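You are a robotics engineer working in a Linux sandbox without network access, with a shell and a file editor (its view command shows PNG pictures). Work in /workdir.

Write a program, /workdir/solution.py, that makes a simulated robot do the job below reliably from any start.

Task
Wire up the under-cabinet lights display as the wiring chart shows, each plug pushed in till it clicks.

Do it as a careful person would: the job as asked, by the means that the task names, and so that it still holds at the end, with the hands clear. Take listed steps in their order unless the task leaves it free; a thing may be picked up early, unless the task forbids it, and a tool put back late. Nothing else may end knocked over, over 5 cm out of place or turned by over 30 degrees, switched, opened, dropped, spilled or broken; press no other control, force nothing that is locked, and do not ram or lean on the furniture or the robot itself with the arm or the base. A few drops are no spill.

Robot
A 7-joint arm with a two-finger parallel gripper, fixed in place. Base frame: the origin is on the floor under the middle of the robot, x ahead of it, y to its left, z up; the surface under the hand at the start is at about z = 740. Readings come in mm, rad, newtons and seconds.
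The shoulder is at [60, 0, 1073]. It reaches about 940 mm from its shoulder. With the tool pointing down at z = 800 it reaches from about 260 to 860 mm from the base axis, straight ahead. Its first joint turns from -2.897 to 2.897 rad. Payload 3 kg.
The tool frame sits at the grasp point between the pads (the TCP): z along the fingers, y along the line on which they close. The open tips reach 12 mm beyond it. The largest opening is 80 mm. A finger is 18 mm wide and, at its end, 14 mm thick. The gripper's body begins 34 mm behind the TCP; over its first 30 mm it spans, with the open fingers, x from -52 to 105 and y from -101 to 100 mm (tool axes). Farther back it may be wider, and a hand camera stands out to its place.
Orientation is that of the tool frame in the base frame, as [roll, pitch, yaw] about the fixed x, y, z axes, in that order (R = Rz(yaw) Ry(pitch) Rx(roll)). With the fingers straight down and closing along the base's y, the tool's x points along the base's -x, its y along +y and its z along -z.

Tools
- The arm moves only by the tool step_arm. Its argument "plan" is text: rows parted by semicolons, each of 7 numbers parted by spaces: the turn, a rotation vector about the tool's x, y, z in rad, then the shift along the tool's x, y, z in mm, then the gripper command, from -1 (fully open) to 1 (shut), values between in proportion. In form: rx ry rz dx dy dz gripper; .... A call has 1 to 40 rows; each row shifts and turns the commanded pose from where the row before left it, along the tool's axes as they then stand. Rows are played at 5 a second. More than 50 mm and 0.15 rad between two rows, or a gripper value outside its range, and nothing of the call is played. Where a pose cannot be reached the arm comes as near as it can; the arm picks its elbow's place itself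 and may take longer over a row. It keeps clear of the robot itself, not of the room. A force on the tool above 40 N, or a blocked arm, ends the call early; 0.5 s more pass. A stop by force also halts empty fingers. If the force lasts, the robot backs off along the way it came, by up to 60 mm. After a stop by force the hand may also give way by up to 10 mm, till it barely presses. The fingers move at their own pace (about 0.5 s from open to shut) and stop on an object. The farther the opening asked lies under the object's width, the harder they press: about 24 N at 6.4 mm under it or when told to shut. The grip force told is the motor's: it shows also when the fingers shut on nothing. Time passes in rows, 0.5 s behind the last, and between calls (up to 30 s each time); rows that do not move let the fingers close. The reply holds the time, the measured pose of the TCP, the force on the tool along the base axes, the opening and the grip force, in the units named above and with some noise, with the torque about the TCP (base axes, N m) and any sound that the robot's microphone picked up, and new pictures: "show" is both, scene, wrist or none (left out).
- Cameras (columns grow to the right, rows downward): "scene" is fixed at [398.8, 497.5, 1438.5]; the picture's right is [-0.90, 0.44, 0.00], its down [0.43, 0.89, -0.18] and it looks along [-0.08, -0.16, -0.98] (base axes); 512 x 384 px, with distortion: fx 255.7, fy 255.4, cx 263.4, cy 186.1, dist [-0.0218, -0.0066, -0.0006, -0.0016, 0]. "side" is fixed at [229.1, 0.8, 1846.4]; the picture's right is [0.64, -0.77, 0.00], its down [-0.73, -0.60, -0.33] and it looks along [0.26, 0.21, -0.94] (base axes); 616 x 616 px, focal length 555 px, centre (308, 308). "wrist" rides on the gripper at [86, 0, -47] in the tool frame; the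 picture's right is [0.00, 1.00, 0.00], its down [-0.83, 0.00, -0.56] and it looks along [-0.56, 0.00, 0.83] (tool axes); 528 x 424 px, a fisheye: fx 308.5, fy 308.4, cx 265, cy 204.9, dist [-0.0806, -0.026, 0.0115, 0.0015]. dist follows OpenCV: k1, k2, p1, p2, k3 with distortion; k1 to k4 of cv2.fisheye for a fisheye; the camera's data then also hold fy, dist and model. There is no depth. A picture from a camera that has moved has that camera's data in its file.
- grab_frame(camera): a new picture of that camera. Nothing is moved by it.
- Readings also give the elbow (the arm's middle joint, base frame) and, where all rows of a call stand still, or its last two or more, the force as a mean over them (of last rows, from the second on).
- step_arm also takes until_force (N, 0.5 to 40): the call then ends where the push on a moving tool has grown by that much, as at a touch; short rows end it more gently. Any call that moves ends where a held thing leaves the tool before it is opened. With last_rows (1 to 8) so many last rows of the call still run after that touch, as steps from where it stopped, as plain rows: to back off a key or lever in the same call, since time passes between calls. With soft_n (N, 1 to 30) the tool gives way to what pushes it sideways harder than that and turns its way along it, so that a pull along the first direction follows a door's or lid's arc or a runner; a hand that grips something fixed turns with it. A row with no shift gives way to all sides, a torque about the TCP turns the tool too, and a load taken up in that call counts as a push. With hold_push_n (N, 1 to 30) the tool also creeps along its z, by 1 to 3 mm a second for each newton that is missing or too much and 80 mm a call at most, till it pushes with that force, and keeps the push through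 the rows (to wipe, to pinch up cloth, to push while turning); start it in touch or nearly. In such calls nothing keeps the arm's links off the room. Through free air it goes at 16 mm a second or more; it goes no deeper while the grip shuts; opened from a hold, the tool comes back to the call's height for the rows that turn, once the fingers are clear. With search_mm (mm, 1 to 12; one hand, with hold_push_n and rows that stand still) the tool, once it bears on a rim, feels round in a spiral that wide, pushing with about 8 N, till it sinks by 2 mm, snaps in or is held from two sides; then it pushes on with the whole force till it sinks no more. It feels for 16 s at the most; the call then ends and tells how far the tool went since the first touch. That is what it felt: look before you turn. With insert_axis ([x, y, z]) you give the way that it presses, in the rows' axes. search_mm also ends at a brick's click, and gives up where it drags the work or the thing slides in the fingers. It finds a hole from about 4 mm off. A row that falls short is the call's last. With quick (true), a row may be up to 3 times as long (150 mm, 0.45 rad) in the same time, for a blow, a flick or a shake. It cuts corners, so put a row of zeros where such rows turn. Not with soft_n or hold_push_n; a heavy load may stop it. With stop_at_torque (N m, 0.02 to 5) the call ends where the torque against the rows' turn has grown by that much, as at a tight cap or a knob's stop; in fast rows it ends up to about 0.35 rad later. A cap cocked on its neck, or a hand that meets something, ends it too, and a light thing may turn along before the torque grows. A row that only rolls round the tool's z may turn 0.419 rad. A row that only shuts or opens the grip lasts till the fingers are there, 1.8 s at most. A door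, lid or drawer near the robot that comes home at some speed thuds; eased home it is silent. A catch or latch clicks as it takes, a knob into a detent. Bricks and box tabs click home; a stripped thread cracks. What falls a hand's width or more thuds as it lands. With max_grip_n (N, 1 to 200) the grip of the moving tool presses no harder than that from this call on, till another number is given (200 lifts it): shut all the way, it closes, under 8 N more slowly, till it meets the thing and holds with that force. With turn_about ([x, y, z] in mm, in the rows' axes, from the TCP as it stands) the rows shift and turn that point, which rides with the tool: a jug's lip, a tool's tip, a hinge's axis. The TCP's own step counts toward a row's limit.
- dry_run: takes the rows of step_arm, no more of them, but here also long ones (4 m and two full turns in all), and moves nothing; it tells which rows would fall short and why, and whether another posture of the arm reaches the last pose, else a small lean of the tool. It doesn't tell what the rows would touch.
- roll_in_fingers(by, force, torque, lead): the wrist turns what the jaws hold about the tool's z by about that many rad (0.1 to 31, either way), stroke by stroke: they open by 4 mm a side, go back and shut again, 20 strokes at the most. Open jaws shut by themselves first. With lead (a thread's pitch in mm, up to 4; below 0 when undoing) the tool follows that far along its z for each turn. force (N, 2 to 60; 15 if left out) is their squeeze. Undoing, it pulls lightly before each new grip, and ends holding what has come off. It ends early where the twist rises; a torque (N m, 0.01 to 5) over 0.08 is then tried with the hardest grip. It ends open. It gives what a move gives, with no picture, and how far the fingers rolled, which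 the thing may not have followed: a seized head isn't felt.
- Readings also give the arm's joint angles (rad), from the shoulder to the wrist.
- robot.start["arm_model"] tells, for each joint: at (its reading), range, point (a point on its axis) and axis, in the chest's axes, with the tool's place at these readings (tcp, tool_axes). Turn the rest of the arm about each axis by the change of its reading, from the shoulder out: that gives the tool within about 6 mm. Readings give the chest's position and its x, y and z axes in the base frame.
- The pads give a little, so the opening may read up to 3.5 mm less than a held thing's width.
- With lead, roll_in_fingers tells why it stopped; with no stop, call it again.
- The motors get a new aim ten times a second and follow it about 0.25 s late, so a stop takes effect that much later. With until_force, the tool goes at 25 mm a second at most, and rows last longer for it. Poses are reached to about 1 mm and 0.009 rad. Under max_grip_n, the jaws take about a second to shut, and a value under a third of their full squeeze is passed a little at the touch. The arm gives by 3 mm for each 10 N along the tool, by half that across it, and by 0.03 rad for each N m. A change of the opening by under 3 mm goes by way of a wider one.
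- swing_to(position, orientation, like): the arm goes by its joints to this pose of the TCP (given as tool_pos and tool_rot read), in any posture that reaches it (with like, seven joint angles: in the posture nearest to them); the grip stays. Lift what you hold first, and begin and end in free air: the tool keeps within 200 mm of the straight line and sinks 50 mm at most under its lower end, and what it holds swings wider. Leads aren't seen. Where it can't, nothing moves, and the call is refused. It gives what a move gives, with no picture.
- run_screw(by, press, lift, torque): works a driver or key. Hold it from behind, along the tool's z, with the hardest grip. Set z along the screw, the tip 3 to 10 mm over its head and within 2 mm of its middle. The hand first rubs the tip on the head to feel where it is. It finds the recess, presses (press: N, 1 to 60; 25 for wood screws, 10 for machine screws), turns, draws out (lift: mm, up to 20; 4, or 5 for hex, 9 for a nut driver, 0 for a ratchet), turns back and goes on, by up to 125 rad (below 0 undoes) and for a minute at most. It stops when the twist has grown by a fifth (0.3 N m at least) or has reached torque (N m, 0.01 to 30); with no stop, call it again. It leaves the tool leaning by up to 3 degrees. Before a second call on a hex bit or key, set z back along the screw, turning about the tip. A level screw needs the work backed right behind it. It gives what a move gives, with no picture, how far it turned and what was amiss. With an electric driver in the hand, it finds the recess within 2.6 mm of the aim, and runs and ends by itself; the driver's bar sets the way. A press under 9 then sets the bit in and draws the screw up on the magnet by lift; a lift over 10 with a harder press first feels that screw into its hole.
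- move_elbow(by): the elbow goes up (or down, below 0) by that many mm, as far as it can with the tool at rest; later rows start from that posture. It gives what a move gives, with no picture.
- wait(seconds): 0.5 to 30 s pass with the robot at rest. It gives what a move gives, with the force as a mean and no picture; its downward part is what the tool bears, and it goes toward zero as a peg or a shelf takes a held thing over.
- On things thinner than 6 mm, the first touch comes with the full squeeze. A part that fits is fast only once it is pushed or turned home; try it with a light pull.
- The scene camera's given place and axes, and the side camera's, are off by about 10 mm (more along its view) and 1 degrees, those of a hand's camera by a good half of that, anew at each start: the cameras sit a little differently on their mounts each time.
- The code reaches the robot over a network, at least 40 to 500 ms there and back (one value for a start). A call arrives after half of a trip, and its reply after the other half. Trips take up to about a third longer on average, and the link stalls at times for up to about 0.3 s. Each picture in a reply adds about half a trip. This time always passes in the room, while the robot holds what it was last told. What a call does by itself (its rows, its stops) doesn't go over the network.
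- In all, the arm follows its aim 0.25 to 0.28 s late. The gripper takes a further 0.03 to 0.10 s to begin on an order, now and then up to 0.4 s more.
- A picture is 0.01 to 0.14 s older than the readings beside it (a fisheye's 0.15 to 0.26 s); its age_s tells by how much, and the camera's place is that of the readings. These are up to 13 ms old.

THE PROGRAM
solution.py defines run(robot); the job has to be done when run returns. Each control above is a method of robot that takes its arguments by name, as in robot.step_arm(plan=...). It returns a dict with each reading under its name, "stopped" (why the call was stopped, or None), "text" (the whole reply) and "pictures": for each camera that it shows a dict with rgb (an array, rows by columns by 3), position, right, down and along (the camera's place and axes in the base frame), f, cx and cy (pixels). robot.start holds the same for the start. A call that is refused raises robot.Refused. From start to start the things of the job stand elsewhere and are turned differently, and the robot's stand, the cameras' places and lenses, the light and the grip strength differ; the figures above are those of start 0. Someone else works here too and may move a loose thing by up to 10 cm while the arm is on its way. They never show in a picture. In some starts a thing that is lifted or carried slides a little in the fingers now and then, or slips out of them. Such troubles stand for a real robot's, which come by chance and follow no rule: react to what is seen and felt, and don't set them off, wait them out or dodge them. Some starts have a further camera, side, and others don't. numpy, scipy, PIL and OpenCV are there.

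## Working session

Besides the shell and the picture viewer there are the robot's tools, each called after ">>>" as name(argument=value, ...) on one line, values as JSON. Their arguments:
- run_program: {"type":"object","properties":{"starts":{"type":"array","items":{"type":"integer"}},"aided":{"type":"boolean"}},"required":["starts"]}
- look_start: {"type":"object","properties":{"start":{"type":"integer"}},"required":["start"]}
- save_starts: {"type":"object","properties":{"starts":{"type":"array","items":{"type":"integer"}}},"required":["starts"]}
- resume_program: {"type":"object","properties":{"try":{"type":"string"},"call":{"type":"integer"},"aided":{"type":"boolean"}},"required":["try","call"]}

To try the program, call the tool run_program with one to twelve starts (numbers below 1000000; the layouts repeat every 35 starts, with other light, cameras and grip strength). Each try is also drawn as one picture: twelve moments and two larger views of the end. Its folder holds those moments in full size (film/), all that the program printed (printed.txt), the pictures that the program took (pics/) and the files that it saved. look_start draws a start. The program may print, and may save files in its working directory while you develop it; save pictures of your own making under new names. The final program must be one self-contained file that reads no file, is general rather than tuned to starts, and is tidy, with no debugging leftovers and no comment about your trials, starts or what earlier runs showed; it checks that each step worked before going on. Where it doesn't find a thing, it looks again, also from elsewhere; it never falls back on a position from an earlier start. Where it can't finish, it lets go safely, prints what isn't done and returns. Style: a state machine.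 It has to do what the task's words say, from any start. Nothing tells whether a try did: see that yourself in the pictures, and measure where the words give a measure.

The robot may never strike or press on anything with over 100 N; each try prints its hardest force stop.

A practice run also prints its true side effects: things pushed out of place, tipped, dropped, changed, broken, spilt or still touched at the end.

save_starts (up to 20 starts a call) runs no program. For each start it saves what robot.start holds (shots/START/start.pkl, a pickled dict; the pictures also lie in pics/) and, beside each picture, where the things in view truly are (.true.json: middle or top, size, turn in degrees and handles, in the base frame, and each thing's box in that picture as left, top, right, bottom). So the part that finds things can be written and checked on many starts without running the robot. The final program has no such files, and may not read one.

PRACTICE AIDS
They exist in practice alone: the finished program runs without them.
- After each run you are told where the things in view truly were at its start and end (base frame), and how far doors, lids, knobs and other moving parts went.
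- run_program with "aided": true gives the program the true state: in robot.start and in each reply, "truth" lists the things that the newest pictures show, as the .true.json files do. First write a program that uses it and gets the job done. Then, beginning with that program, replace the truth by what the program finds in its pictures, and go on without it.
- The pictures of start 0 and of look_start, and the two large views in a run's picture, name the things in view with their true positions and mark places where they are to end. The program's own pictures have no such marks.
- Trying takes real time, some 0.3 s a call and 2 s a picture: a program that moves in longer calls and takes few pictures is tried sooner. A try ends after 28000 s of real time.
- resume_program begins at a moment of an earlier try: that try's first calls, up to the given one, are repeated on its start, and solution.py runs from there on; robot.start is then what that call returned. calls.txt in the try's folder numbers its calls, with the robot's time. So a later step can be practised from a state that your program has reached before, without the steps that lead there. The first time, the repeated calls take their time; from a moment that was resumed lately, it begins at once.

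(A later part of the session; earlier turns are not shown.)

```bash
cd /workdir && ls -la . src dev && wc -l src/*.py && cat src/a_head.py src/b_*.py
```

```text
.:
total 120
drwxr-xr-x  9 agent agent  4096 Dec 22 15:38 .
drwxr-xr-x 22 root  root   4096 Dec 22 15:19 ..
drwxr-xr-x  2 agent agent  4096 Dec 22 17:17 dev
drwxr-xr-x  2 agent agent  4096 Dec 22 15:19 pics
drwxr-xr-x 42 agent agent  4096 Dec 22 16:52 runs
drwxr-xr-x 42 agent agent  4096 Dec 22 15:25 shots
-rw-r--r--  1 agent agent 82346 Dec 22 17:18 solution.py
drwxr-xr-x  2 agent agent  4096 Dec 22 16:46 src
drwxr-xr-x  3 agent agent  4096 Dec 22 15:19 start0
drwxr-xr-x  2 agent agent  4096 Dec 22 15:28 v

dev:
total 132
drwxr-xr-x 2 agent agent 4096 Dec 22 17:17 .
drwxr-xr-x 9 agent agent 4096 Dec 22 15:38 ..
-rw-r--r-- 1 agent agent 6602 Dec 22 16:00 D.pkl
-rw-r--r-- 1 agent agent 3332 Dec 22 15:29 ba0.py
-rw-r--r-- 1 agent agent 2437 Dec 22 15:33 ba1.py
-rw-r--r-- 1 agent agent 1798 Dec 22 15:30 basic.py
-rw-r--r-- 1 agent agent  500 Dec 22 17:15 calls.py
-rw-r--r-- 1 agent agent 1735 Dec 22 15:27 cam.py
-rw-r--r-- 1 agent agent  932 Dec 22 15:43 data.py
-rw-r--r-- 1 agent agent  402 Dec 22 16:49 ed.py
-rw-r--r-- 1 agent agent 5904 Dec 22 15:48 exp2.py
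-rw-r--r-- 1 agent agent 1928 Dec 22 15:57 exp3.py
-rw-r--r-- 1 agent agent 1531 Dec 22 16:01 exp4.py
-rw-r--r-- 1 agent agent 2587 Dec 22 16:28 exp5.py
-rw-r--r-- 1 agent agent 1654 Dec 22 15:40 exp_collect.py
-rw-r--r-- 1 agent agent 1243 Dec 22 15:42 kin.py
-rw-r--r-- 1 agent agent 1148 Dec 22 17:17 land.py
-rw-r--r-- 1 agent agent  502 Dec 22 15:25 mont.py
-rw-r--r-- 1 agent agent  811 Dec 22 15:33 show.py
-rw-r--r-- 1 agent agent  333 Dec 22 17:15 sum.sh
-rw-r--r-- 1 agent agent 2324 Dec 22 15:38 t1.py
-rw-r--r-- 1 agent agent  430 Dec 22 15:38 t2.py
-rw-r--r-- 1 agent agent  810 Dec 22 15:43 t3.py
-rw-r--r-- 1 agent agent 1513 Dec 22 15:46 t4.py
-rw-r--r-- 1 agent agent  847 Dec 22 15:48 t5.py
-rw-r--r-- 1 agent agent 1671 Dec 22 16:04 t6.py
-rw-r--r-- 1 agent agent  756 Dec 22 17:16 v.py
-rw-r--r-- 1 agent agent 4475 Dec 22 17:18 wrap.py
-rw-r--r-- 1 agent agent  439 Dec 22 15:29 x0.pkl
-rw-r--r-- 1 agent agent  439 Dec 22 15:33 x1.pkl

src:
total 100
drwxr-xr-x 2 agent agent  4096 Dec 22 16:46 .
drwxr-xr-x 9 agent agent  4096 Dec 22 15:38 ..
-rw-r--r-- 1 agent agent  8864 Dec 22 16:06 a_head.py
-rw-r--r-- 1 agent agent  5833 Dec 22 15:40 b_display.py
-rw-r--r-- 1 agent agent  4488 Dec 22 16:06 c_chart.py
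-rw-r--r-- 1 agent agent 13439 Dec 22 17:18 d_plugs.py
-rw-r--r-- 1 agent agent  7334 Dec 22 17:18 e_arm.py
-rw-r--r-- 1 agent agent 14761 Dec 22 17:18 f_plan.py
-rw-r--r-- 1 agent agent 23152 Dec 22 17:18 g_job.py
  217 src/a_head.py
  119 src/b_display.py
   79 src/c_chart.py
  257 src/d_plugs.py
  167 src/e_arm.py
  253 src/f_plan.py
  499 src/g_job.py
 1591 total
"""Wires the under-cabinet lights display as its wiring chart shows.

Lengths are in mm, angles in rad, forces in N. The display's frame has its origin on the table under
the first socket, x along the row of sockets, y into the display's face and z up.
"""
import itertools
from collections import Counter
from dataclasses import dataclass
from enum import Enum, auto
from functools import cached_property

import cv2
import numpy as np
from scipy import ndimage
from scipy.optimize import least_squares
from scipy.spatial.transform import Rotation

UP = np.array([0.0, 0.0, 1.0])
TABLE_Z = 740.0
FACING = np.pi / 2      # the heading into the display's face

# The display: sockets, and housings as (from x, to x, dark).
SOCKET_X = np.array([0.0, 64, 114, 168, 213, 258, 303, 364, 430, 496])
SOCKET_Z = 44.0
SOCKET_RING = 7.0
HOUSINGS = [(-35, 35, True), (41, 137, False), (143, 328, True),
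            (334, 394, False), (400, 460, False), (466, 526, False)]
DISPLAY_DEPTH, HOUSING_TOP, LIGHT_TOP = 54.0, 78.0, 93.0
DISPLAY_MID = 245.0
DISPLAY_BOXES = [((-35, 0, 0), (330, DISPLAY_DEPTH, 80)), ((330, 0, 0), (526, DISPLAY_DEPTH, LIGHT_TOP)),
                 ((-39, -5, 0), (530, 59, 14)), ((-57, 17, 0), (548, 37, 6))]

# The chart: a leaning board, with its frame's origin in the middle of its lower edge.
CHART_HALF_WIDTH, CHART_DEPTH, CHART_TOP = 210.0, 193.0, 265.0
CHART_SLOPE = np.array([0.0, np.sin(0.52), np.cos(0.52)])
CHART_ROWS = [237.0, 193.0, 149.0, 105.0, 61.0]

# A plug: its frame is in the middle of the body, with x toward the metal tip.
PLUG_HALF = np.array([14.0, 6.5, 6.5])
PLUG_TIP = 24.0
CABLE_RADIUS = 2.0
HUES = {"red": 0.0, "yellow": 48.0, "green": 138.0, "blue": 222.0}
COLOURS = ["black", *HUES]


# ---------------------------------------------------------------- geometry

def unit(v):
    return v / np.linalg.norm(v, axis=-1, keepdims=True)


def wrap(angle):
    return (angle + np.pi) % (2 * np.pi) - np.pi


def level(heading):
    return np.stack([np.cos(heading), np.sin(heading), np.zeros_like(heading, float)], -1)


def turn(vector):
    return Rotation.from_rotvec(vector).as_matrix()


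def grid(origin, a, b, along_a, along_b):
    """Points of a plane as an array of rows (along b) by columns (along a)."""
    s, t = np.meshgrid(along_a, along_b)
    return np.asarray(origin, float) + s[..., None] * np.asarray(a) + t[..., None] * np.asarray(b)


class Pose:
    """A rigid frame: place p and axes R (as columns)."""

    def __init__(self, p=(0, 0, 0), R=None):
        self.p = np.array(p, float)
        self.R = np.eye(3) if R is None else R

    @staticmethod
    def flat(x, y, z, yaw):
        return Pose((x, y, z), turn(UP * yaw))

    @property
    def yaw(self):
        return np.arctan2(self.R[1, 0], self.R[0, 0])

    def out(self, points):
        return np.asarray(points, float) @ self.R.T + self.p

    def into(self, points):
        return (np.asarray(points, float) - self.p) @ self.R

    def inverse(self):
        return Pose(-self.p @ self.R, self.R.T)

    def shifted(self, by):
        return Pose(self.p + by, self.R)

    def at_height(self, z):
        return Pose((*self.p[:2], z), self.R)

    def turned(self, angle, about):
        """Turned about the upright line through a point."""
        return Pose(about, turn(UP * angle)) * self.shifted(-about)

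    def __mul__(self, other):
        return Pose(self.out(other.p), self.R @ other.R)


def box_distance(points, low, high):
    """Distance from an axis-aligned box; below zero inside it."""
    beyond = np.maximum(np.subtract(low, points), np.subtract(points, high))
    return np.linalg.norm(np.maximum(beyond, 0), axis=-1) + np.minimum(beyond.max(-1), 0)


def behind_box(eye, points, low, high):
    """Which points an axis-aligned box hides from the eye."""
    ray = points - eye + 1e-9
    a, b = (np.subtract(low, eye)) / ray, (np.subtract(high, eye)) / ray
    enter, leave = np.minimum(a, b).max(-1), np.maximum(a, b).min(-1)
    return (enter < leave) & (enter < 1) & (leave > 0)


def hand(p, heading, tilt=0.0, roll=0.0):
    """A tool pose with the fingers down and the camera looking toward the heading.

    A tilt above zero swings the fingertips toward the heading.
    """
    ahead = level(heading)
    z = ahead * np.sin(tilt) - UP * np.cos(tilt)
    x = -ahead * np.cos(tilt) - UP * np.sin(tilt)
    return Pose(p, turn(ahead * roll) @ np.column_stack([x, np.cross(z, x), z]))


def heading_of(tool):
    return np.arctan2(-tool.R[0, 1], tool.R[1, 1])


def apart(a, b):
    """Distance of points as seen from above."""
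    return np.linalg.norm(np.asarray(a)[..., :2] - np.asarray(b)[..., :2], axis=-1)


# ---------------------------------------------------------------- pictures

class View:
    """A picture with its lens and the camera's pose."""

    def __init__(self, picture, frame=None, mount=None, tool=None, width=80.0):
        self.picture = picture
        self.tool, self.width = tool, width
        self.rgb = np.asarray(picture["rgb"], np.float32)
        axes = np.column_stack([picture["right"], picture["down"], picture["along"]])
        self.given = Pose(picture["position"], Rotation.from_matrix(axes).as_matrix())
        self.focal = np.array([picture["f"], picture.get("fy", picture["f"])])
        self.centre = np.array([picture["cx"], picture["cy"]])
        self.fisheye = picture.get("model") == "fisheye"
        self.dist = np.array(picture.get("dist", np.zeros(5)), float)
        self.place(frame or Pose(), mount or Pose())

    def place(self, frame, mount):
        """Expresses the camera in a frame, with a correction for how it sits on its mount."""
        self.pose = frame.inverse() * self.given * mount

    def project(self, points):
        q = self.pose.into(points)
        k = self.dist
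        if self.fisheye:
            r = np.hypot(q[..., 0], q[..., 1]) + 1e-9
            t = np.arctan2(r, q[..., 2])
            t2 = np.minimum(t * t, 2.0)
            xy = q[..., :2] * (t * (1 + t2 * (k[0] + t2 * (k[1] + t2 * (k[2] + t2 * k[3])))) / r)[..., None]
        else:
            a, b = (q[..., i] / np.maximum(q[..., 2], 1e-3) for i in (0, 1))
            r2 = np.minimum(a * a + b * b, 3.0)
            g = 1 + r2 * (k[0] + r2 * (k[1] + r2 * k[4]))
            xy = np.stack([a * g, b * g], -1)
        return xy * self.focal + self.centre

    def inside(self, pixels):
        height, width = self.rgb.shape[:2]
        ok = ((pixels >= 1) & (pixels <= (width - 2, height - 2))).all(-1)
        if self.fisheye:
            ok &= np.linalg.norm(pixels - self.centre, axis=-1) < 0.88 * self.focal[0]
        return ok

    def sample(self, points, image=None):
        """The picture's values at a 2-D array of points, and which of them are in view."""
        pixels = np.clip(self.project(points), -1e4, 1e4).astype(np.float32)
        values = cv2.remap(self.rgb if image is None else image, pixels[..., 0], pixels[..., 1],
                           cv2.INTER_LINEAR, borderMode=cv2.BORDER_REPLICATE)
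        return values, self.inside(pixels)

    def behind_hand(self, points):
        """Which points the fingers or the gripper's body hide."""
        eye, points = self.tool.into(self.pose.p), self.tool.into(points)
        hidden = behind_box(eye, points, (-60, -110, -110), (26, 110, -31))
        for side in (np.array([1, 1, 1]), np.array([1, -1, 1])):
            gap = self.width / 2
            hidden |= behind_box(eye * side, points * side, (-10, gap - 1.2, -9), (10, gap + 15.5, 13.2))
            hidden |= behind_box(eye * side, points * side, (-12, gap + 2, -35), (12, gap + 29, -3))
        return hidden

    @cached_property
    def paint(self):
        """For each lead colour, an image of how much of each pixel has that colour (0 to 1)."""
        rgb = cv2.GaussianBlur(self.rgb, (0, 0), 0.6) + 4
        value = rgb.max(-1)
        plain = (rgb.min(-1) > 0.72 * value) & (value > 0.7 * np.median(value))
        white = np.median(rgb[plain] / value[plain, None], axis=0) if plain.any() else np.ones(3)
        hue, saturation, value = cv2.split(cv2.cvtColor((rgb / white).astype(np.float32), cv2.COLOR_RGB2HSV))
        size = int(np.clip(26 * self.focal[0] / max(self.pose.p[2], 1), 15, 91)) | 1
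        ground = cv2.blur(cv2.morphologyEx(value, cv2.MORPH_CLOSE, np.ones((size, size))), (size, size))
        vivid = np.clip((saturation - 0.2) / 0.26, 0, 1)
        paint = {colour: vivid * np.clip((26 - abs((hue - mid + 180) % 360 - 180)) / 6, 0, 1)
                 for colour, mid in HUES.items()}
        paint["yellow"] *= np.clip((saturation - 0.28) / 0.2, 0, 1) * np.clip((value / ground - 0.3) / 0.1, 0, 1)
        paint["black"] = np.clip((0.6 - value / ground) / 0.24, 0, 1) * np.clip((0.42 - saturation) / 0.12, 0, 1)
        return {colour: image.astype(np.float32) for colour, image in paint.items()}


# ---------------------------------------------------------------- finding the display

def display_from_above(view):
    """Rough pose of the display in the base frame, by the light and dark tops of its housings.

    Returns the match (1 at best) and the pose.
    """
    cell = 6.0
    xs, ys = np.arange(-300, 1200, cell), np.arange(-1000, 1100, cell)
    rgb, seen = view.sample(grid((0, 0, TABLE_Z + HOUSING_TOP), (1, 0, 0), (0, 1, 0), xs, ys),
                            cv2.GaussianBlur(view.rgb, (0, 0), 1.0))
    shade = np.log(rgb.mean(-1) + 15)
    probes = [(x, y, -1) for x in (-18, 0, 18, 160, 185, 210, 235, 260, 285, 310) for y in (13, 41)]
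    probes += [(89, 27, -0.7)] * 3 + [(x, y, 1) for x in (55, 123) for y in (13, 41)]
    probes += [(x, y, 1) for x in SOCKET_X[7:] for y in (21, 33)]
    probes += [(x, y, 0.8) for x in (0, 170, 235, 300, 430) for y in (-85, 125)]
    probes = np.array(probes, float)
    want = unit(probes[:, 2] - probes[:, 2].mean()).astype(np.float32)
    gx, gy = np.meshgrid(xs, ys)
    near = (np.hypot(gx, gy) > 300) & (np.hypot(gx, gy) < 850) & (gx > 0) & seen
    best = (-1.0, Pose())
    for yaw in np.radians(np.arange(-200, 20, 2.0)):
        rows, cols = np.nonzero(near & (abs(wrap(np.arctan2(gy, gx) - yaw - np.pi / 2)) < 0.9))
        if not len(rows):
            continue
        steps = np.rint((probes[:, :2] - (DISPLAY_MID, 0)) @ turn(UP * yaw)[:2, :2].T / cell).astype(int)
        at = (np.clip(rows[:, None] + steps[:, 1], 0, len(ys) - 1),
              np.clip(cols[:, None] + steps[:, 0], 0, len(xs) - 1))
        values = shade[at]
        values = (values - values.mean(1, keepdims=True)) * seen[at]
        score = values @ want / np.sqrt((values ** 2).sum(1) + 0.5)
        i = score.argmax()
        if score[i] > best[0]:
            best = (score[i], Pose.flat(xs[cols[i]], ys[rows[i]], TABLE_Z, yaw) * Pose((-DISPLAY_MID, 0, 0)))
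    return best


def ring_match(gray, cell):
    """Per pixel, how well a light ring (+1) or a dark ring (-1) of a socket's size is centred there."""
    half = int(np.ceil((SOCKET_RING + 2.2) / cell))
    radius = np.hypot(*np.mgrid[-half:half + 1, -half:half + 1]) * cell
    band = (abs(radius - SOCKET_RING) < 2.2).astype(np.float64)
    ring = np.exp(-(radius - SOCKET_RING) ** 2 / 1.5) * band
    ring -= band * ring.sum() / band.sum()
    gray = gray.astype(np.float64)
    spread = cv2.filter2D(gray * gray, -1, band) - cv2.filter2D(gray, -1, band) ** 2 / band.sum()
    return cv2.filter2D(gray, -1, ring / np.linalg.norm(ring)) / np.sqrt(np.maximum(spread, 0) + 9 * band.sum())


def ring_sign(socket):
    return next(1 if dark else -1 for x0, x1, dark in HOUSINGS if x0 < SOCKET_X[socket] < x1)


def socket_point(socket):
    return np.array([SOCKET_X[socket], 0.0, SOCKET_Z])


def display_from_front(view, rough):
    """Improves a rough pose of the display by its row of socket rings. Returns the match and the pose."""
    cell = 0.5
    xs, zs = np.arange(-60, 560, cell), np.arange(-10, 100, cell)
    rgb, seen = view.sample(rough.out(grid((0, 0, 0), (1, 0, 0), UP, xs, zs)))
    match = ring_match(rgb.mean(-1), cell) * seen
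    peaks = {sign: ndimage.gaussian_filter(ndimage.maximum_filter(np.maximum(sign * match, 0) ** 2, 7), 1.5)
             for sign in (1, -1)}
    eye = rough.into(view.pose.p)
    dx, dy, dyaw = np.meshgrid(np.arange(-36, 37, 1.0), np.arange(-45, 46, 1.5),
                               np.radians(np.arange(-7, 7.1, 0.5)))
    best = (-1.0, rough)
    for dz in np.arange(-9, 10, 3.0):
        score = np.zeros(dx.shape)
        for socket, x in enumerate(SOCKET_X - DISPLAY_MID):
            scale = eye[1] / (eye[1] - dy - x * np.sin(dyaw))
            col = (eye[0] + (DISPLAY_MID + dx + x * np.cos(dyaw) - eye[0]) * scale - xs[0]) / cell
            row = (eye[2] + (SOCKET_Z + dz - eye[2]) * scale - zs[0]) / cell
            score += ndimage.map_coordinates(peaks[ring_sign(socket)], [row, col], order=0)
        i = np.unravel_index(score.argmax(), score.shape)
        if score[i] > best[0]:
            best = (score[i], rough * Pose.flat(DISPLAY_MID + dx[i], dy[i], dz, dyaw[i]) * Pose((-DISPLAY_MID, 0, 0)))
    return best


def spot_socket(view, display, socket, reach):
    """Where a socket's ring shows on the display's face, if within reach of its expected place."""
    sight = display.out(socket_point(socket)) - view.pose.p
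    if np.linalg.norm(sight) > 260 or unit(sight) @ display.R[:, 1] < 0.5:
        return None
    cell = 0.25
    span = np.arange(-reach - 10, reach + 10.01, cell)
    points = display.out(grid(socket_point(socket), (1, 0, 0), UP, span, span))
    rgb, seen = view.sample(points)
    match = ring_sign(socket) * ring_match(rgb.mean(-1), cell) * seen
    match *= np.hypot(*np.meshgrid(span, span)) < reach
    if match.max() < 0.6:
        return None
    weight = np.maximum(match - 0.85 * match.max(), 0)
    return np.tensordot(weight, points, 2) / weight.sum()


def fit_display_and_mount(sightings, display):
    """Fits the display's pose and the hand camera's seat on its mount to (view, socket, pixel) sightings.

    Returns both, and the median error in pixels.
    """
    def unpack(x):
        return (Pose.flat(display.p[0] + x[0], display.p[1] + x[1], TABLE_Z + x[2], display.yaw + x[3] / 200),
                Pose(x[4:7], turn(x[7:10] / 200)))

    def errors(x):
        pose, mount = unpack(x)
        for view in {view for view, _, _ in sightings}:
            view.place(Pose(), mount)
        off = [view.project(pose.out(socket_point(socket))) - pixel for view, socket, pixel in sightings]
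        return np.concatenate(off + [x[2:3] / 10, x[4:7] / 15, x[7:10] / 7])

    fit = least_squares(errors, np.zeros(10), loss="soft_l1", f_scale=0.5)
    return (*unpack(fit.x), np.median(abs(fit.fun[:-7])))
```

```bash
cd /workdir && cat src/c_*.py src/d_*.py src/e_*.py
```

```text
# ---------------------------------------------------------------- reading the chart

def chart_points(xs, slopes):
    return grid((0, 0, 0), (1, 0, 0), CHART_SLOPE, xs, slopes)


def find_chart(view):
    """The chart's pose, by the lead drawn in each of its rows. Returns the match (1 at best) and the pose."""
    pale = cv2.GaussianBlur(view.rgb.min(-1), (0, 0), 1.0) + 10
    ink = np.clip(1.6 * (1 - pale / cv2.morphologyEx(pale, cv2.MORPH_CLOSE, np.ones((25, 25)))), 0, 1)
    drawn = np.vstack([chart_points([-55, -30, -10, 10, 30, 55], CHART_ROWS).reshape(-1, 3),
                       chart_points([-62, -48, 48, 62], np.add.outer(CHART_ROWS, [-4, 4]).ravel()).reshape(-1, 3)])
    blank = np.vstack([chart_points([-55, -30, 0, 30, 55], np.add(CHART_ROWS, -11)).reshape(-1, 3),
                       chart_points([-55, 55], np.add(CHART_ROWS, 12)).reshape(-1, 3),
                       chart_points([-39, 39], np.add(CHART_ROWS, -6)).reshape(-1, 3)])
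    probes = np.vstack([drawn, blank])
    weights = np.r_[np.full(len(drawn), 1 / len(drawn)), np.full(len(blank), -1 / len(blank))]
    best = np.array([DISPLAY_MID, 230.0, 0.0])
    for spans, steps, blur in (((220, 170, 0.5), (8, 6, 0.05), 2.0), ((14, 10, 0.07), (1, 1, 0.01), 0.5)):
        xs, ys, yaws = (mid + np.arange(-span, span + 1e-6, step) for mid, span, step in zip(best, spans, steps))
        places = grid((0, 0, 0), (1, 0, 0), (0, 1, 0), xs, ys).reshape(-1, 1, 3)
        soft = cv2.GaussianBlur(ink, (0, 0), blur)
        scores = np.array([np.multiply(*view.sample(places + probes @ turn(UP * yaw).T, soft)) @ weights
                           for yaw in yaws])
        i, j = np.unravel_index(scores.argmax(), scores.shape)
        best = np.array([*places[j, 0, :2], yaws[i]])
    return scores.max(), Pose.flat(best[0], best[1], 0, best[2])


def word_shape(view, points):
    """The dark word on a patch, cut to its outline and scaled to a common size, as a unit vector."""
    gray = cv2.GaussianBlur(view.sample(points)[0].mean(-1), (0, 0), 0.8)
    ink = 1 - gray / np.maximum(cv2.morphologyEx(gray, cv2.MORPH_CLOSE, np.ones((41, 41))), 1)
    rows = np.nonzero(ink.mean(1) > (ink.mean(1).max() + ink.mean(1).min()) / 2)[0]
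    profile = np.percentile(ink, 90, axis=0)
    cols = np.nonzero(profile > 0.45 * profile.max())[0]
    if len(rows) < 2 or len(cols) < 2:
        return np.zeros(16 * 80)
    word = cv2.resize(ink[rows[0]:rows[-1] + 1, cols[0]:cols[-1] + 1], (80, 16), interpolation=cv2.INTER_AREA)
    word = cv2.GaussianBlur(word, (0, 0), 1.3)
    return unit((word - word.mean()).ravel())


def best_pairing(scores):
    """The column for each row that gives the highest total, and its lead over the next best pairing."""
    ranked = sorted(((sum(scores[row][col] for row, col in enumerate(order)), order)
                     for order in itertools.permutations(range(len(scores)))), reverse=True)
    return ranked[0][1], ranked[0][0] - ranked[1][0]


def light_label(views, socket):
    """The word on a light, from the nearest view that shows all of it."""
    points = grid((SOCKET_X[socket], 0, 0), (1, 0, 0), UP, np.arange(-27, 27, 0.25), np.arange(74.5, 56, -0.25))

    def drawback(view):
        hidden = view.behind_hand(points) | ~view.inside(view.project(points))
        return np.linalg.norm(view.pose.p - points.mean((0, 1))) + 3000 * hidden.mean()

    return word_shape(min(views, key=drawback), points)


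def wiring_on_chart(view, chart, front_views):
    """The two sockets for each colour, or nothing if the reading is in doubt.

    The rows run from the power supply over the dimmer to the splitter's outputs A, B and C. The word
    that ends each of the last three is compared with the labels on the lights.
    """
    icons = chart.out(chart_points([-59, -55, -51, -25, 0, 25, 51, 55, 59], CHART_ROWS))
    colours, colour_lead = best_pairing(np.transpose([view.sample(icons, view.paint[c])[0].mean(1) for c in COLOURS]))
    words = [word_shape(view, chart.out(chart_points(np.arange(72, 186, 0.5), row + np.arange(17.5, -3, -0.5))))
             for row in CHART_ROWS[2:]]
    labels = [light_label(front_views, socket) for socket in (7, 8, 9)]
    lights, word_lead = best_pairing(np.array(words) @ np.array(labels).T)
    if colour_lead < 0.4 or word_lead < 0.3:
        return {}
    pairs = [(0, 1), (2, 3)] + [(4 + row, 7 + light) for row, light in enumerate(lights)]
    return {COLOURS[colour]: pair for colour, pair in zip(colours, pairs)}


# ---------------------------------------------------------------- what stands in the way

def box_shell(low, high, spacing=8.0):
    """Points on the faces of an axis-aligned box."""
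    axes = [np.linspace(a, b, int(np.ceil((b - a) / spacing)) + 1) for a, b in zip(low, high)]
    points = np.stack(np.meshgrid(*axes), -1).reshape(-1, 3)
    return points[box_distance(points, low, high) > -1e-6]


def hand_shell():
    """Points on the gripper's body, its camera and the wrist, in the tool's frame."""
    body = box_shell((-20, -102, -100), (20, 102, -34))
    body[:, 0] *= 1 + (-34 - body[:, 2]) / 120
    wrist = [(radius * np.cos(a), radius * np.sin(a), z) for a in np.arange(0, 6.28, 0.3)
             for z, radius in ((-110, 55), (-140, 60), (-175, 70), (-210, 75), (-250, 75), (-290, 70), (-290, 25))]
    return np.vstack([body, box_shell((-52, -24, -90), (-28, 24, -49)), box_shell((72, -18, -85), (108, 18, -40)),
                      box_shell((-32, -95, -135), (32, 0, -100), 16), wrist])


HAND_SHELL = hand_shell()
FINGER_SHELL = np.vstack([box_shell((-9, 0, -8), (9, 14, 12), 5), box_shell((-11, 8, -34), (11, 27, -14))])


class Room:
    """The display, the plugs in it, the chart and the fixed cameras, in the display's frame."""

    CAMERA_RADIUS = 30.0

    def __init__(self, cameras):
        self.cameras = cameras
        self.chart = Pose((DISPLAY_MID, DISPLAY_DEPTH + 20, 0))     # until it is seen: as near as it could stand
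        self.filled = set()

    def boxes(self):
        return DISPLAY_BOXES + [((SOCKET_X[s] - 8, -38, SOCKET_Z - 8), (SOCKET_X[s] + 8, 0, SOCKET_Z + 7))
                                for s in self.filled]

    def distance(self, points):
        q = self.chart.into(points)
        chart = np.maximum(box_distance(q, (-CHART_HALF_WIDTH, 0, 0), (CHART_HALF_WIDTH, CHART_DEPTH, CHART_TOP)),
                           q @ np.cross((1, 0, 0), CHART_SLOPE))
        return np.min([box_distance(points, *box) for box in self.boxes()] + [chart - 8]
                      + [np.linalg.norm(points - camera, axis=-1) - self.CAMERA_RADIUS for camera in self.cameras], 0)

    def clearance(self, tool, opening):
        """The hand's least distance from all of these."""
        finger = FINGER_SHELL + (0, opening / 2, 0)
        points = tool.out(np.vstack([HAND_SHELL, finger, finger * (1, -1, 1)]))
        rough = self.distance(points[::7]).min()
        return rough if rough > 45 else self.distance(points).min()

    def ceiling(self, tool):
        """How high the hand may go at a place and still pass under the fixed cameras."""
        wrist = tool.out((0, 0, -250))
        return min(camera[2] - 345 + 2 * max(0.0, apart(wrist, camera) - 140) for camera in self.cameras)

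    def hidden(self, view, points):
        """Which points the hand, the display or the chart hide in a view."""
        eye = view.pose.p
        hidden = view.behind_hand(points)
        for low, high in self.boxes():
            hidden |= behind_box(eye, points, np.subtract(low, 1.5), np.add(high, 1.5))
        normal = np.cross((1, 0, 0), CHART_SLOPE)
        board = self.chart * Pose((0, 0, 0), np.column_stack([(1, 0, 0), CHART_SLOPE, normal]))
        return hidden | behind_box(board.into(eye), board.into(points), (-CHART_HALF_WIDTH - 3, 0, -6),
                                   (CHART_HALF_WIDTH + 3, CHART_TOP / CHART_SLOPE[2] + 3, 2))


# ---------------------------------------------------------------- finding plugs and cables

def round_section(x, radius):
    angles = np.arange(12) * np.pi / 6
    return np.column_stack([np.full(12, x), radius * np.cos(angles), radius * np.sin(angles)])


PLUG_PARTS = [      # convex parts that have the lead's colour: body, sleeve and the start of the cable
    np.array([(PLUG_HALF - 1.3 * (1 - keep)) * signs
              for keep in np.eye(3) for signs in itertools.product((-1, 1), repeat=3)]),
    np.vstack([round_section(-13, 4.6), round_section(-24, 3.0)]),
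    np.vstack([round_section(-23, CABLE_RADIUS), round_section(-32, CABLE_RADIUS)])]


def plug_pose(x, y, z, yaw, pitch=0.0):
    return Pose((x, y, z), turn(UP * yaw) @ turn((0, -pitch, 0)))


def seated_pose(socket, out=0.0):
    return plug_pose(SOCKET_X[socket], -PLUG_HALF[0] - out, SOCKET_Z, FACING)


def outline_distance(corners, pixels):
    """Signed distance of pixels from the convex outline of projected corners."""
    hull = corners[cv2.convexHull(corners.astype(np.float32), returnPoints=False)[:, 0]]
    edges = np.roll(hull, -1, 0) - hull + 1e-12
    normals = unit(edges[:, ::-1] * (1, -1))
    return (pixels @ normals.T - (hull * normals).sum(1)).max(1)


class Outline:
    """The pixels around a plug in one view, to compare with the plug's outline in trial poses."""

    def __init__(self, view, colour, plug, margin=5.0):
        self.view = view
        toward = unit(plug.p - view.pose.p)
        across = unit(np.cross(toward, plug.R[:, 0]))
        span = np.arange(-40, 40.1, 0.7)
        points = grid(plug.p, across, np.cross(toward, across), span, span)
        paint, usable = view.sample(points, view.paint[colour])
        other = sum(view.sample(points, view.paint[c])[0] for c in HUES if c != colour)
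        usable &= ~view.behind_hand(points) & (ndimage.maximum_filter(other, 3) < 0.5)
        if colour == "black":
            for box in DISPLAY_BOXES[:2]:
                usable &= ~behind_box(view.pose.p, 3 * points - 2 * view.pose.p, *box)
        self.pixels = view.project(points).reshape(-1, 2)
        self.scale = view.focal[0] / np.linalg.norm(plug.p - view.pose.p)
        near = self.distances(plug)[:2].min(0) < margin * self.scale
        chosen = near & usable.ravel()
        self.visible = chosen.sum() / max(near.sum(), 1)
        self.pixels, self.paint = self.pixels[chosen], paint.ravel()[chosen]

    def distances(self, plug):
        return np.array([outline_distance(self.view.project(plug.out(part)), self.pixels) for part in PLUG_PARTS])

    def cover(self, plug, softness=0.0):
        return 0.5 - 0.5 * np.tanh(self.distances(plug).min(0) / (1.0 + softness * self.scale))

    def overlap(self, plug):
        """Shared over joint area of the outline and the paint."""
        cover = self.cover(plug)
        return np.minimum(cover, self.paint).sum() / (np.maximum(cover, self.paint).sum() + 1e-6)


def fit_plug(views, colour, guess):
    """Fits a plug to its outlines; with one view it is taken to lie flat. Returns the worst overlap and the pose."""
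    x = np.array([*guess.p[:2], PLUG_HALF[2], guess.yaw, 0.0])
    flatness = 4.0 if len(views) == 1 else 0.5
    outlines = []
    for margin, softness in ((7.0, 1.2), (4.0, 0.0)):
        outlines = [Outline(view, colour, plug_pose(*x), margin) for view in views]
        if min(outline.visible for outline in outlines) < 0.45:
            return 0.0, guess

        def errors(trial):
            off = [outline.cover(plug_pose(*trial), softness) - outline.paint for outline in outlines]
            return np.concatenate(off + [flatness * np.array([trial[2] - PLUG_HALF[2], 30 * trial[4]])])

        x = least_squares(errors, x, x_scale=(1, 1, 1, 0.05, 0.05), max_nfev=12, ftol=1e-3).x
    return min(outline.overlap(plug_pose(*x)) for outline in outlines), plug_pose(*x)


def standing_out(view, colour, socket):
    """How far the plug in a socket stands out from its seat, or None if there is no such plug."""
    outline = Outline(view, colour, seated_pose(socket, 3.0), margin=6.0)
    overlap, out = max((outline.overlap(seated_pose(socket, out).shifted((side, 0, 0))), out)
                       for out in np.arange(-2, 10.1, 0.5) for side in (-1, 0, 1))
    return out if overlap > 0.62 else None


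class TopView:
    """A view redrawn as a map of the table, with the paint of each colour."""

    CELL = 1.5
    HEIGHT = 5.0

    def __init__(self, view, room):
        self.view = view
        reach = 1.2 * view.pose.p[2]
        self.xs, self.ys = (np.arange(mid - reach, mid + reach, self.CELL) for mid in view.pose.p[:2])
        self.points = grid((0, 0, self.HEIGHT), (1, 0, 0), (0, 1, 0), self.xs, self.ys)
        rgb, seen = view.sample(self.points)
        seen &= apart(self.points, view.pose.p) < reach
        seen[seen] = ~room.hidden(view, self.points[seen])
        light = ndimage.grey_closing(rgb.min(-1) * seen, int(32 / self.CELL))
        self.table = (seen & (light > 0.38 * np.percentile(light[seen], 80))).astype(np.float32)
        self.paint = {colour: view.sample(self.points, image)[0] * self.table for colour, image in view.paint.items()}
        coloured = sum(self.paint[colour] for colour in HUES) > 0.5
        shadow = ndimage.distance_transform_edt(~ndimage.binary_opening(coloured, np.ones((5, 5)))) < 13 / self.CELL
        shadow |= ndimage.binary_dilation(coloured, iterations=3)
        shadow &= ~ndimage.binary_dilation(self.bulk(self.paint["black"]) > 0.62, iterations=3)
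        self.lines = dict(self.paint, black=self.paint["black"] * ~shadow)

    def lookup(self, image, points):
        return ndimage.map_coordinates(image, [(points[..., 1] - self.ys[0]) / self.CELL,
                                               (points[..., 0] - self.xs[0]) / self.CELL], order=1)

    def others(self, colour):
        """The paint of all other leads."""
        return np.max([image for c, image in self.lines.items() if c != colour], axis=0)

    def from_plugs(self, but):
        """A map of the distance from the bodies of all plugs but one."""
        bodies = np.any([ndimage.binary_opening(image > 0.5, np.ones((6, 6))) for image in self.lines.values()], 0)
        bodies &= box_distance(but.into(self.points), (-24, -9, -9), (17, 9, 9)) > 2
        bodies[0, 0] = True
        return ndimage.distance_transform_edt(~bodies) * self.CELL

    def bulk(self, paint):
        """Above 0.5 on a plug's body, below it on a cable."""
        return ndimage.gaussian_filter(paint, 5.0 / self.CELL)

    def plugs(self, colour, least_overlap):
        """Plugs of a colour that lie on the table, the best fit first."""
        paint = self.paint[colour]
        bulk = self.bulk(paint)
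        peaks = (bulk > 0.48) & (bulk == ndimage.maximum_filter(bulk, int(15 / self.CELL)))
        inner = [(x, y, 0) for x in (-11, -5, 5, 11) for y in (-3, 3)] + [(-19, 0, 0), (-23, 0, 0), (-28, 0, 0)]
        outer = [(21, 0, 0), (26, 0, 0)] + [(x, y, 0) for x in (-8, 8) for y in (-12, 12)]
        weights = np.r_[np.ones(len(inner)), -np.ones(len(outer))]
        yaws = np.arange(0, 2 * np.pi, 0.13)
        turned = np.array([np.array(inner + outer) @ turn(UP * yaw).T for yaw in yaws])
        fits = []
        for place in self.points[peaks][np.argsort(-bulk[peaks])[:6]]:
            yaw = yaws[(self.lookup(paint, place + turned) @ weights).argmax()]
            fits += [fit_plug([self.view], colour, plug_pose(*place, yaw + flip)) for flip in (0, np.pi)]
        found = []
        for overlap, plug in sorted(fits, key=lambda fit: -fit[0]):
            if overlap > least_overlap and all(apart(plug.p, better.p) > 12 for better in found):
                if len(self.cable(colour, plug)) >= 3:
                    found.append(plug)
        return found

    def cable(self, colour, plug, step=5.0):
        """Frames along the cable behind a plug, each with its x toward the plug."""
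        paint = ndimage.gaussian_filter(self.paint[colour], 0.7)
        point, heading, frames = plug.out((-PLUG_TIP, 0, 0)), plug.yaw, []
        bends = np.linspace(-0.45, 0.45, 19)
        for _ in range(int(260 / step)):
            ahead = point - level(heading + bends)[:, None] * np.array([3.0, 6, 9, 12, 15])[:, None]
            score = self.lookup(paint, ahead) @ (0.25, 0.25, 0.2, 0.15, 0.15) - 0.2 * abs(bends)
            if score.max() < 0.12:
                break
            heading = heading + bends[score.argmax()]
            point = point - step * level(heading)
            frames.append(Pose.flat(*point[:2], CABLE_RADIUS, heading))
        return frames

    def lying_on(self, colour, plugs):
        """The colours of the leads that cross over the cable behind some plugs."""
        frames = [frame for plug in plugs for frame in self.cable(colour, plug)[:-2]]
        points = np.array([frame.out((x, 0, 0)) for frame in frames for x in (0, 1.7, 3.3)]).reshape(-1, 3)
        gaps = points[self.lookup(ndimage.maximum_filter(self.paint[colour], 2), points) < 0.6]
        return {c for c in COLOURS if c != colour and (self.lookup(self.paint[c], gaps) > 0.5).any()}

    def loose_end(self, colour, anchor):
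        """Where the cable goes out of sight, as the pose of a plug there; None if no cable is seen."""
        labels, count = ndimage.label(ndimage.binary_dilation(self.lines[colour] > 0.5, iterations=2))
        sizes = ndimage.sum(self.lines[colour] > 0.5, labels, np.arange(1, count + 1))
        if not count or sizes.max() < 60:
            return None
        points = self.points[np.isin(labels, 1 + np.flatnonzero(sizes >= 60)) & (self.lines[colour] > 0.5)]
        end = points[apart(points, points.mean(0) if anchor is None else anchor).argmax()]
        near = points[apart(points, end) < 20]
        ahead = np.linalg.svd(near - near.mean(0), full_matrices=False)[2][0]
        ahead *= np.sign(ahead @ (end - near.mean(0))) or 1
        return plug_pose(*(near.mean(0) + PLUG_TIP * ahead)[:2], PLUG_HALF[2], np.arctan2(ahead[1], ahead[0]))


# ---------------------------------------------------------------- the arm

SHOULDER = np.array([60.0, 0.0, 1073.0])
WRIST_LENGTH, WRIST_OFFSET = 207.0, 88.0
SPAN_EASY, SPAN_LIMITS = (250.0, 670.0), (205.0, 708.0)     # from the shoulder to the wrist
TWIST_EASY, TWIST_LIMITS = (-1.9, 3.0), (-2.5, 3.35)        # the hand's heading less the arm's bearing
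TWIST_ALOFT = (-1.3, 2.6)
TRAVEL_Z = 125.0
OPEN = 80.0


class Trouble(Exception):
    """A step did not work out; the state machine decides what follows."""


def excess(value, easy, limits):
    """0 within the easy range, 1 at the limits."""
    return max(0.0, (easy[0] - value) / (easy[0] - limits[0]), (value - easy[1]) / (limits[1] - easy[1]))


class Arm:
    """The robot's controls, with poses expressed in a frame of choice."""

    def __init__(self, robot):
        self.robot = robot
        self.frame = Pose()
        self.mount = Pose()
        self.opening = OPEN
        self.clicked = False
        self.read(robot.start)
        self.aim = self.pose

    def read(self, reply):
        measured = Pose(reply["tool_pos"], Rotation.from_euler("xyz", reply["tool_rot"]).as_matrix())
        self.pose = self.frame.inverse() * measured
        self.width = reply["gripper_width"]
        self.joints = np.array(reply["joint angles"])
        self.clicked |= any(sound in str(reply.get("heard")) for sound in ("snap", "click"))

    def use_frame(self, frame):
        change = frame.inverse() * self.frame
        self.frame, self.pose, self.aim = frame, change * self.pose, change * self.aim

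    def look(self, camera="wrist"):
        picture = self.robot.grab_frame(camera=camera)["pictures"][camera]
        return View(picture, self.frame, self.mount if camera == "wrist" else None, self.pose, self.width)

    # What the arm can reach.

    @property
    def shoulder(self):
        return self.frame.into(SHOULDER)

    def bearing(self, point):
        d = np.asarray(point) - self.shoulder
        return np.arctan2(d[1], d[0])

    def twist(self, pose):
        mid = np.mean(TWIST_LIMITS)
        return wrap(heading_of(pose) - self.bearing(pose.p) - mid) + mid

    def span(self, pose):
        wrist = pose.out((0, 0, -WRIST_LENGTH))
        return np.hypot(apart(wrist, self.shoulder) - WRIST_OFFSET, wrist[2] - self.shoulder[2])

    def strain(self, pose):
        """0 for a pose in easy reach, above 1 for one out of reach."""
        return np.hypot(excess(self.span(pose), SPAN_EASY, SPAN_LIMITS),
                        excess(self.twist(pose), TWIST_EASY, TWIST_LIMITS))

    def eased(self, pose):
        """The pose, leaning about the TCP as far as is needed to keep the wrist in easy reach."""
        span = self.span(pose)
        lean = np.clip((np.clip(span, *SPAN_EASY) - span) / WRIST_LENGTH, -0.4, 0.45)
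        return Pose(pose.p, turn(level(self.bearing(pose.p) + np.pi / 2) * lean) @ pose.R)

    def reaches(self, poses):
        stride = -(-len(poses) // 39)
        try:
            return not self.robot.dry_run(plan=self.plan(poses[::-1][::stride][::-1])).get("would fall short")
        except self.robot.Refused:
            return False

    # Moving.

    def between(self, start, end, step=35.0, swing=0.13):
        """Poses along a straight line; the hand turns the way round that the wrist's range allows."""
        spin = self.twist(end) - self.twist(start) + wrap(self.bearing(end.p) - self.bearing(start.p))
        lean = Rotation.from_matrix(start.R.T @ turn(-UP * spin) @ end.R).as_rotvec()
        count = int(max(1, np.ceil(np.linalg.norm(end.p - start.p) / step),
                        np.ceil((abs(spin) + np.linalg.norm(lean)) / swing)))
        return [Pose(start.p + (end.p - start.p) * s, turn(UP * spin * s) @ start.R @ turn(lean * s))
                for s in np.arange(1, count + 1) / count]

    def route(self, stops, start=None, step=35.0, swing=0.13):
        """Evenly paced poses, one a row, through the stops."""
        poses = [start or self.aim]
        for stop in stops:
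            poses += self.between(poses[-1], stop, step, swing)
        return poses[1:]

    def plan(self, poses):
        rows, last = [], self.aim
        for pose in poses:
            step = last.inverse() * pose
            rows.append([*Rotation.from_matrix(step.R).as_rotvec(), *step.p, 1 - 2 * self.opening / OPEN])
            last = pose
        return "; ".join(" ".join(f"{value:.5f}" for value in row) for row in rows)

    def play(self, poses, **options):
        """Goes through the poses, one a row. Tells whether the stop that the options ask for ended it."""
        for first in range(0, len(poses), 40):
            part = poses[first:first + 40]
            reply = self.robot.step_arm(plan=self.plan(part), **options)
            self.read(reply)
            short = "out of reach" in reply["text"]
            self.aim = self.pose if reply["stopped"] or short or "hold_push_n" in options else part[-1]
            if reply["stopped"]:
                if not options:
                    raise Trouble(reply["stopped"])
                return True
            if short and not options:
                if np.linalg.norm(self.pose.p - part[-1].p) > 30:
                    raise Trouble("the arm fell short of its aim")
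                rest = poses[first + 40:]
                return self.play(self.route(rest)) if rest else False
        return False

    def move(self, *stops, rest=0, **pace):
        poses = self.route(stops, **pace)
        self.play(poses + poses[-1:] * rest)

    def feel(self, by, force, step=4.0):
        """Shifts the hand until it meets a force. Tells whether it met one."""
        return self.play(self.route([self.aim.shifted(by)], step=step), until_force=force)

    def sink_to(self, z):
        """Lowers the hand, slowly at the end, until it is there or touches. Tells whether it touched."""
        return any(self.feel((z + above - self.pose.p[2]) * UP, 3.0, step)
                   for above, step in ((4.0, 4.0), (0.6, 1.2), (0.0, 0.8)) if self.pose.p[2] > z + above + 0.4)

    def settle(self, pose, within):
        """Corrects the aim until the measured pose is the wanted one."""
        for _ in range(3):
            error = pose.p - self.pose.p
            if np.linalg.norm(error) < within and np.allclose(pose.R, self.aim.R, atol=0.01):
                return
            self.move(Pose(self.aim.p + (0.8 if np.linalg.norm(error) < 3 else 1.0) * error, pose.R), step=10)
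        if np.linalg.norm(pose.p - self.pose.p) > 2.5 or not np.allclose(pose.R, self.pose.R, atol=0.05):
            raise Trouble("the arm fell short of its aim")

    def open_to(self, opening):
        self.opening = opening
        self.play([self.aim])

    def straighten(self):
        """Brings the arm into its plain posture, with the elbow up, at the same pose of the hand."""
        base = self.frame * self.aim
        plain = [wrap(self.bearing(self.aim.p) + self.frame.yaw), 0.1, 0.0, 2.4, 0.0, 0.6, -self.twist(self.aim)]
        try:
            self.read(self.robot.swing_to(position=base.p.tolist(), like=[float(angle) for angle in plain],
                                          orientation=Rotation.from_matrix(base.R).as_euler("xyz").tolist()))
            self.aim = self.pose
        except self.robot.Refused:
            pass
```

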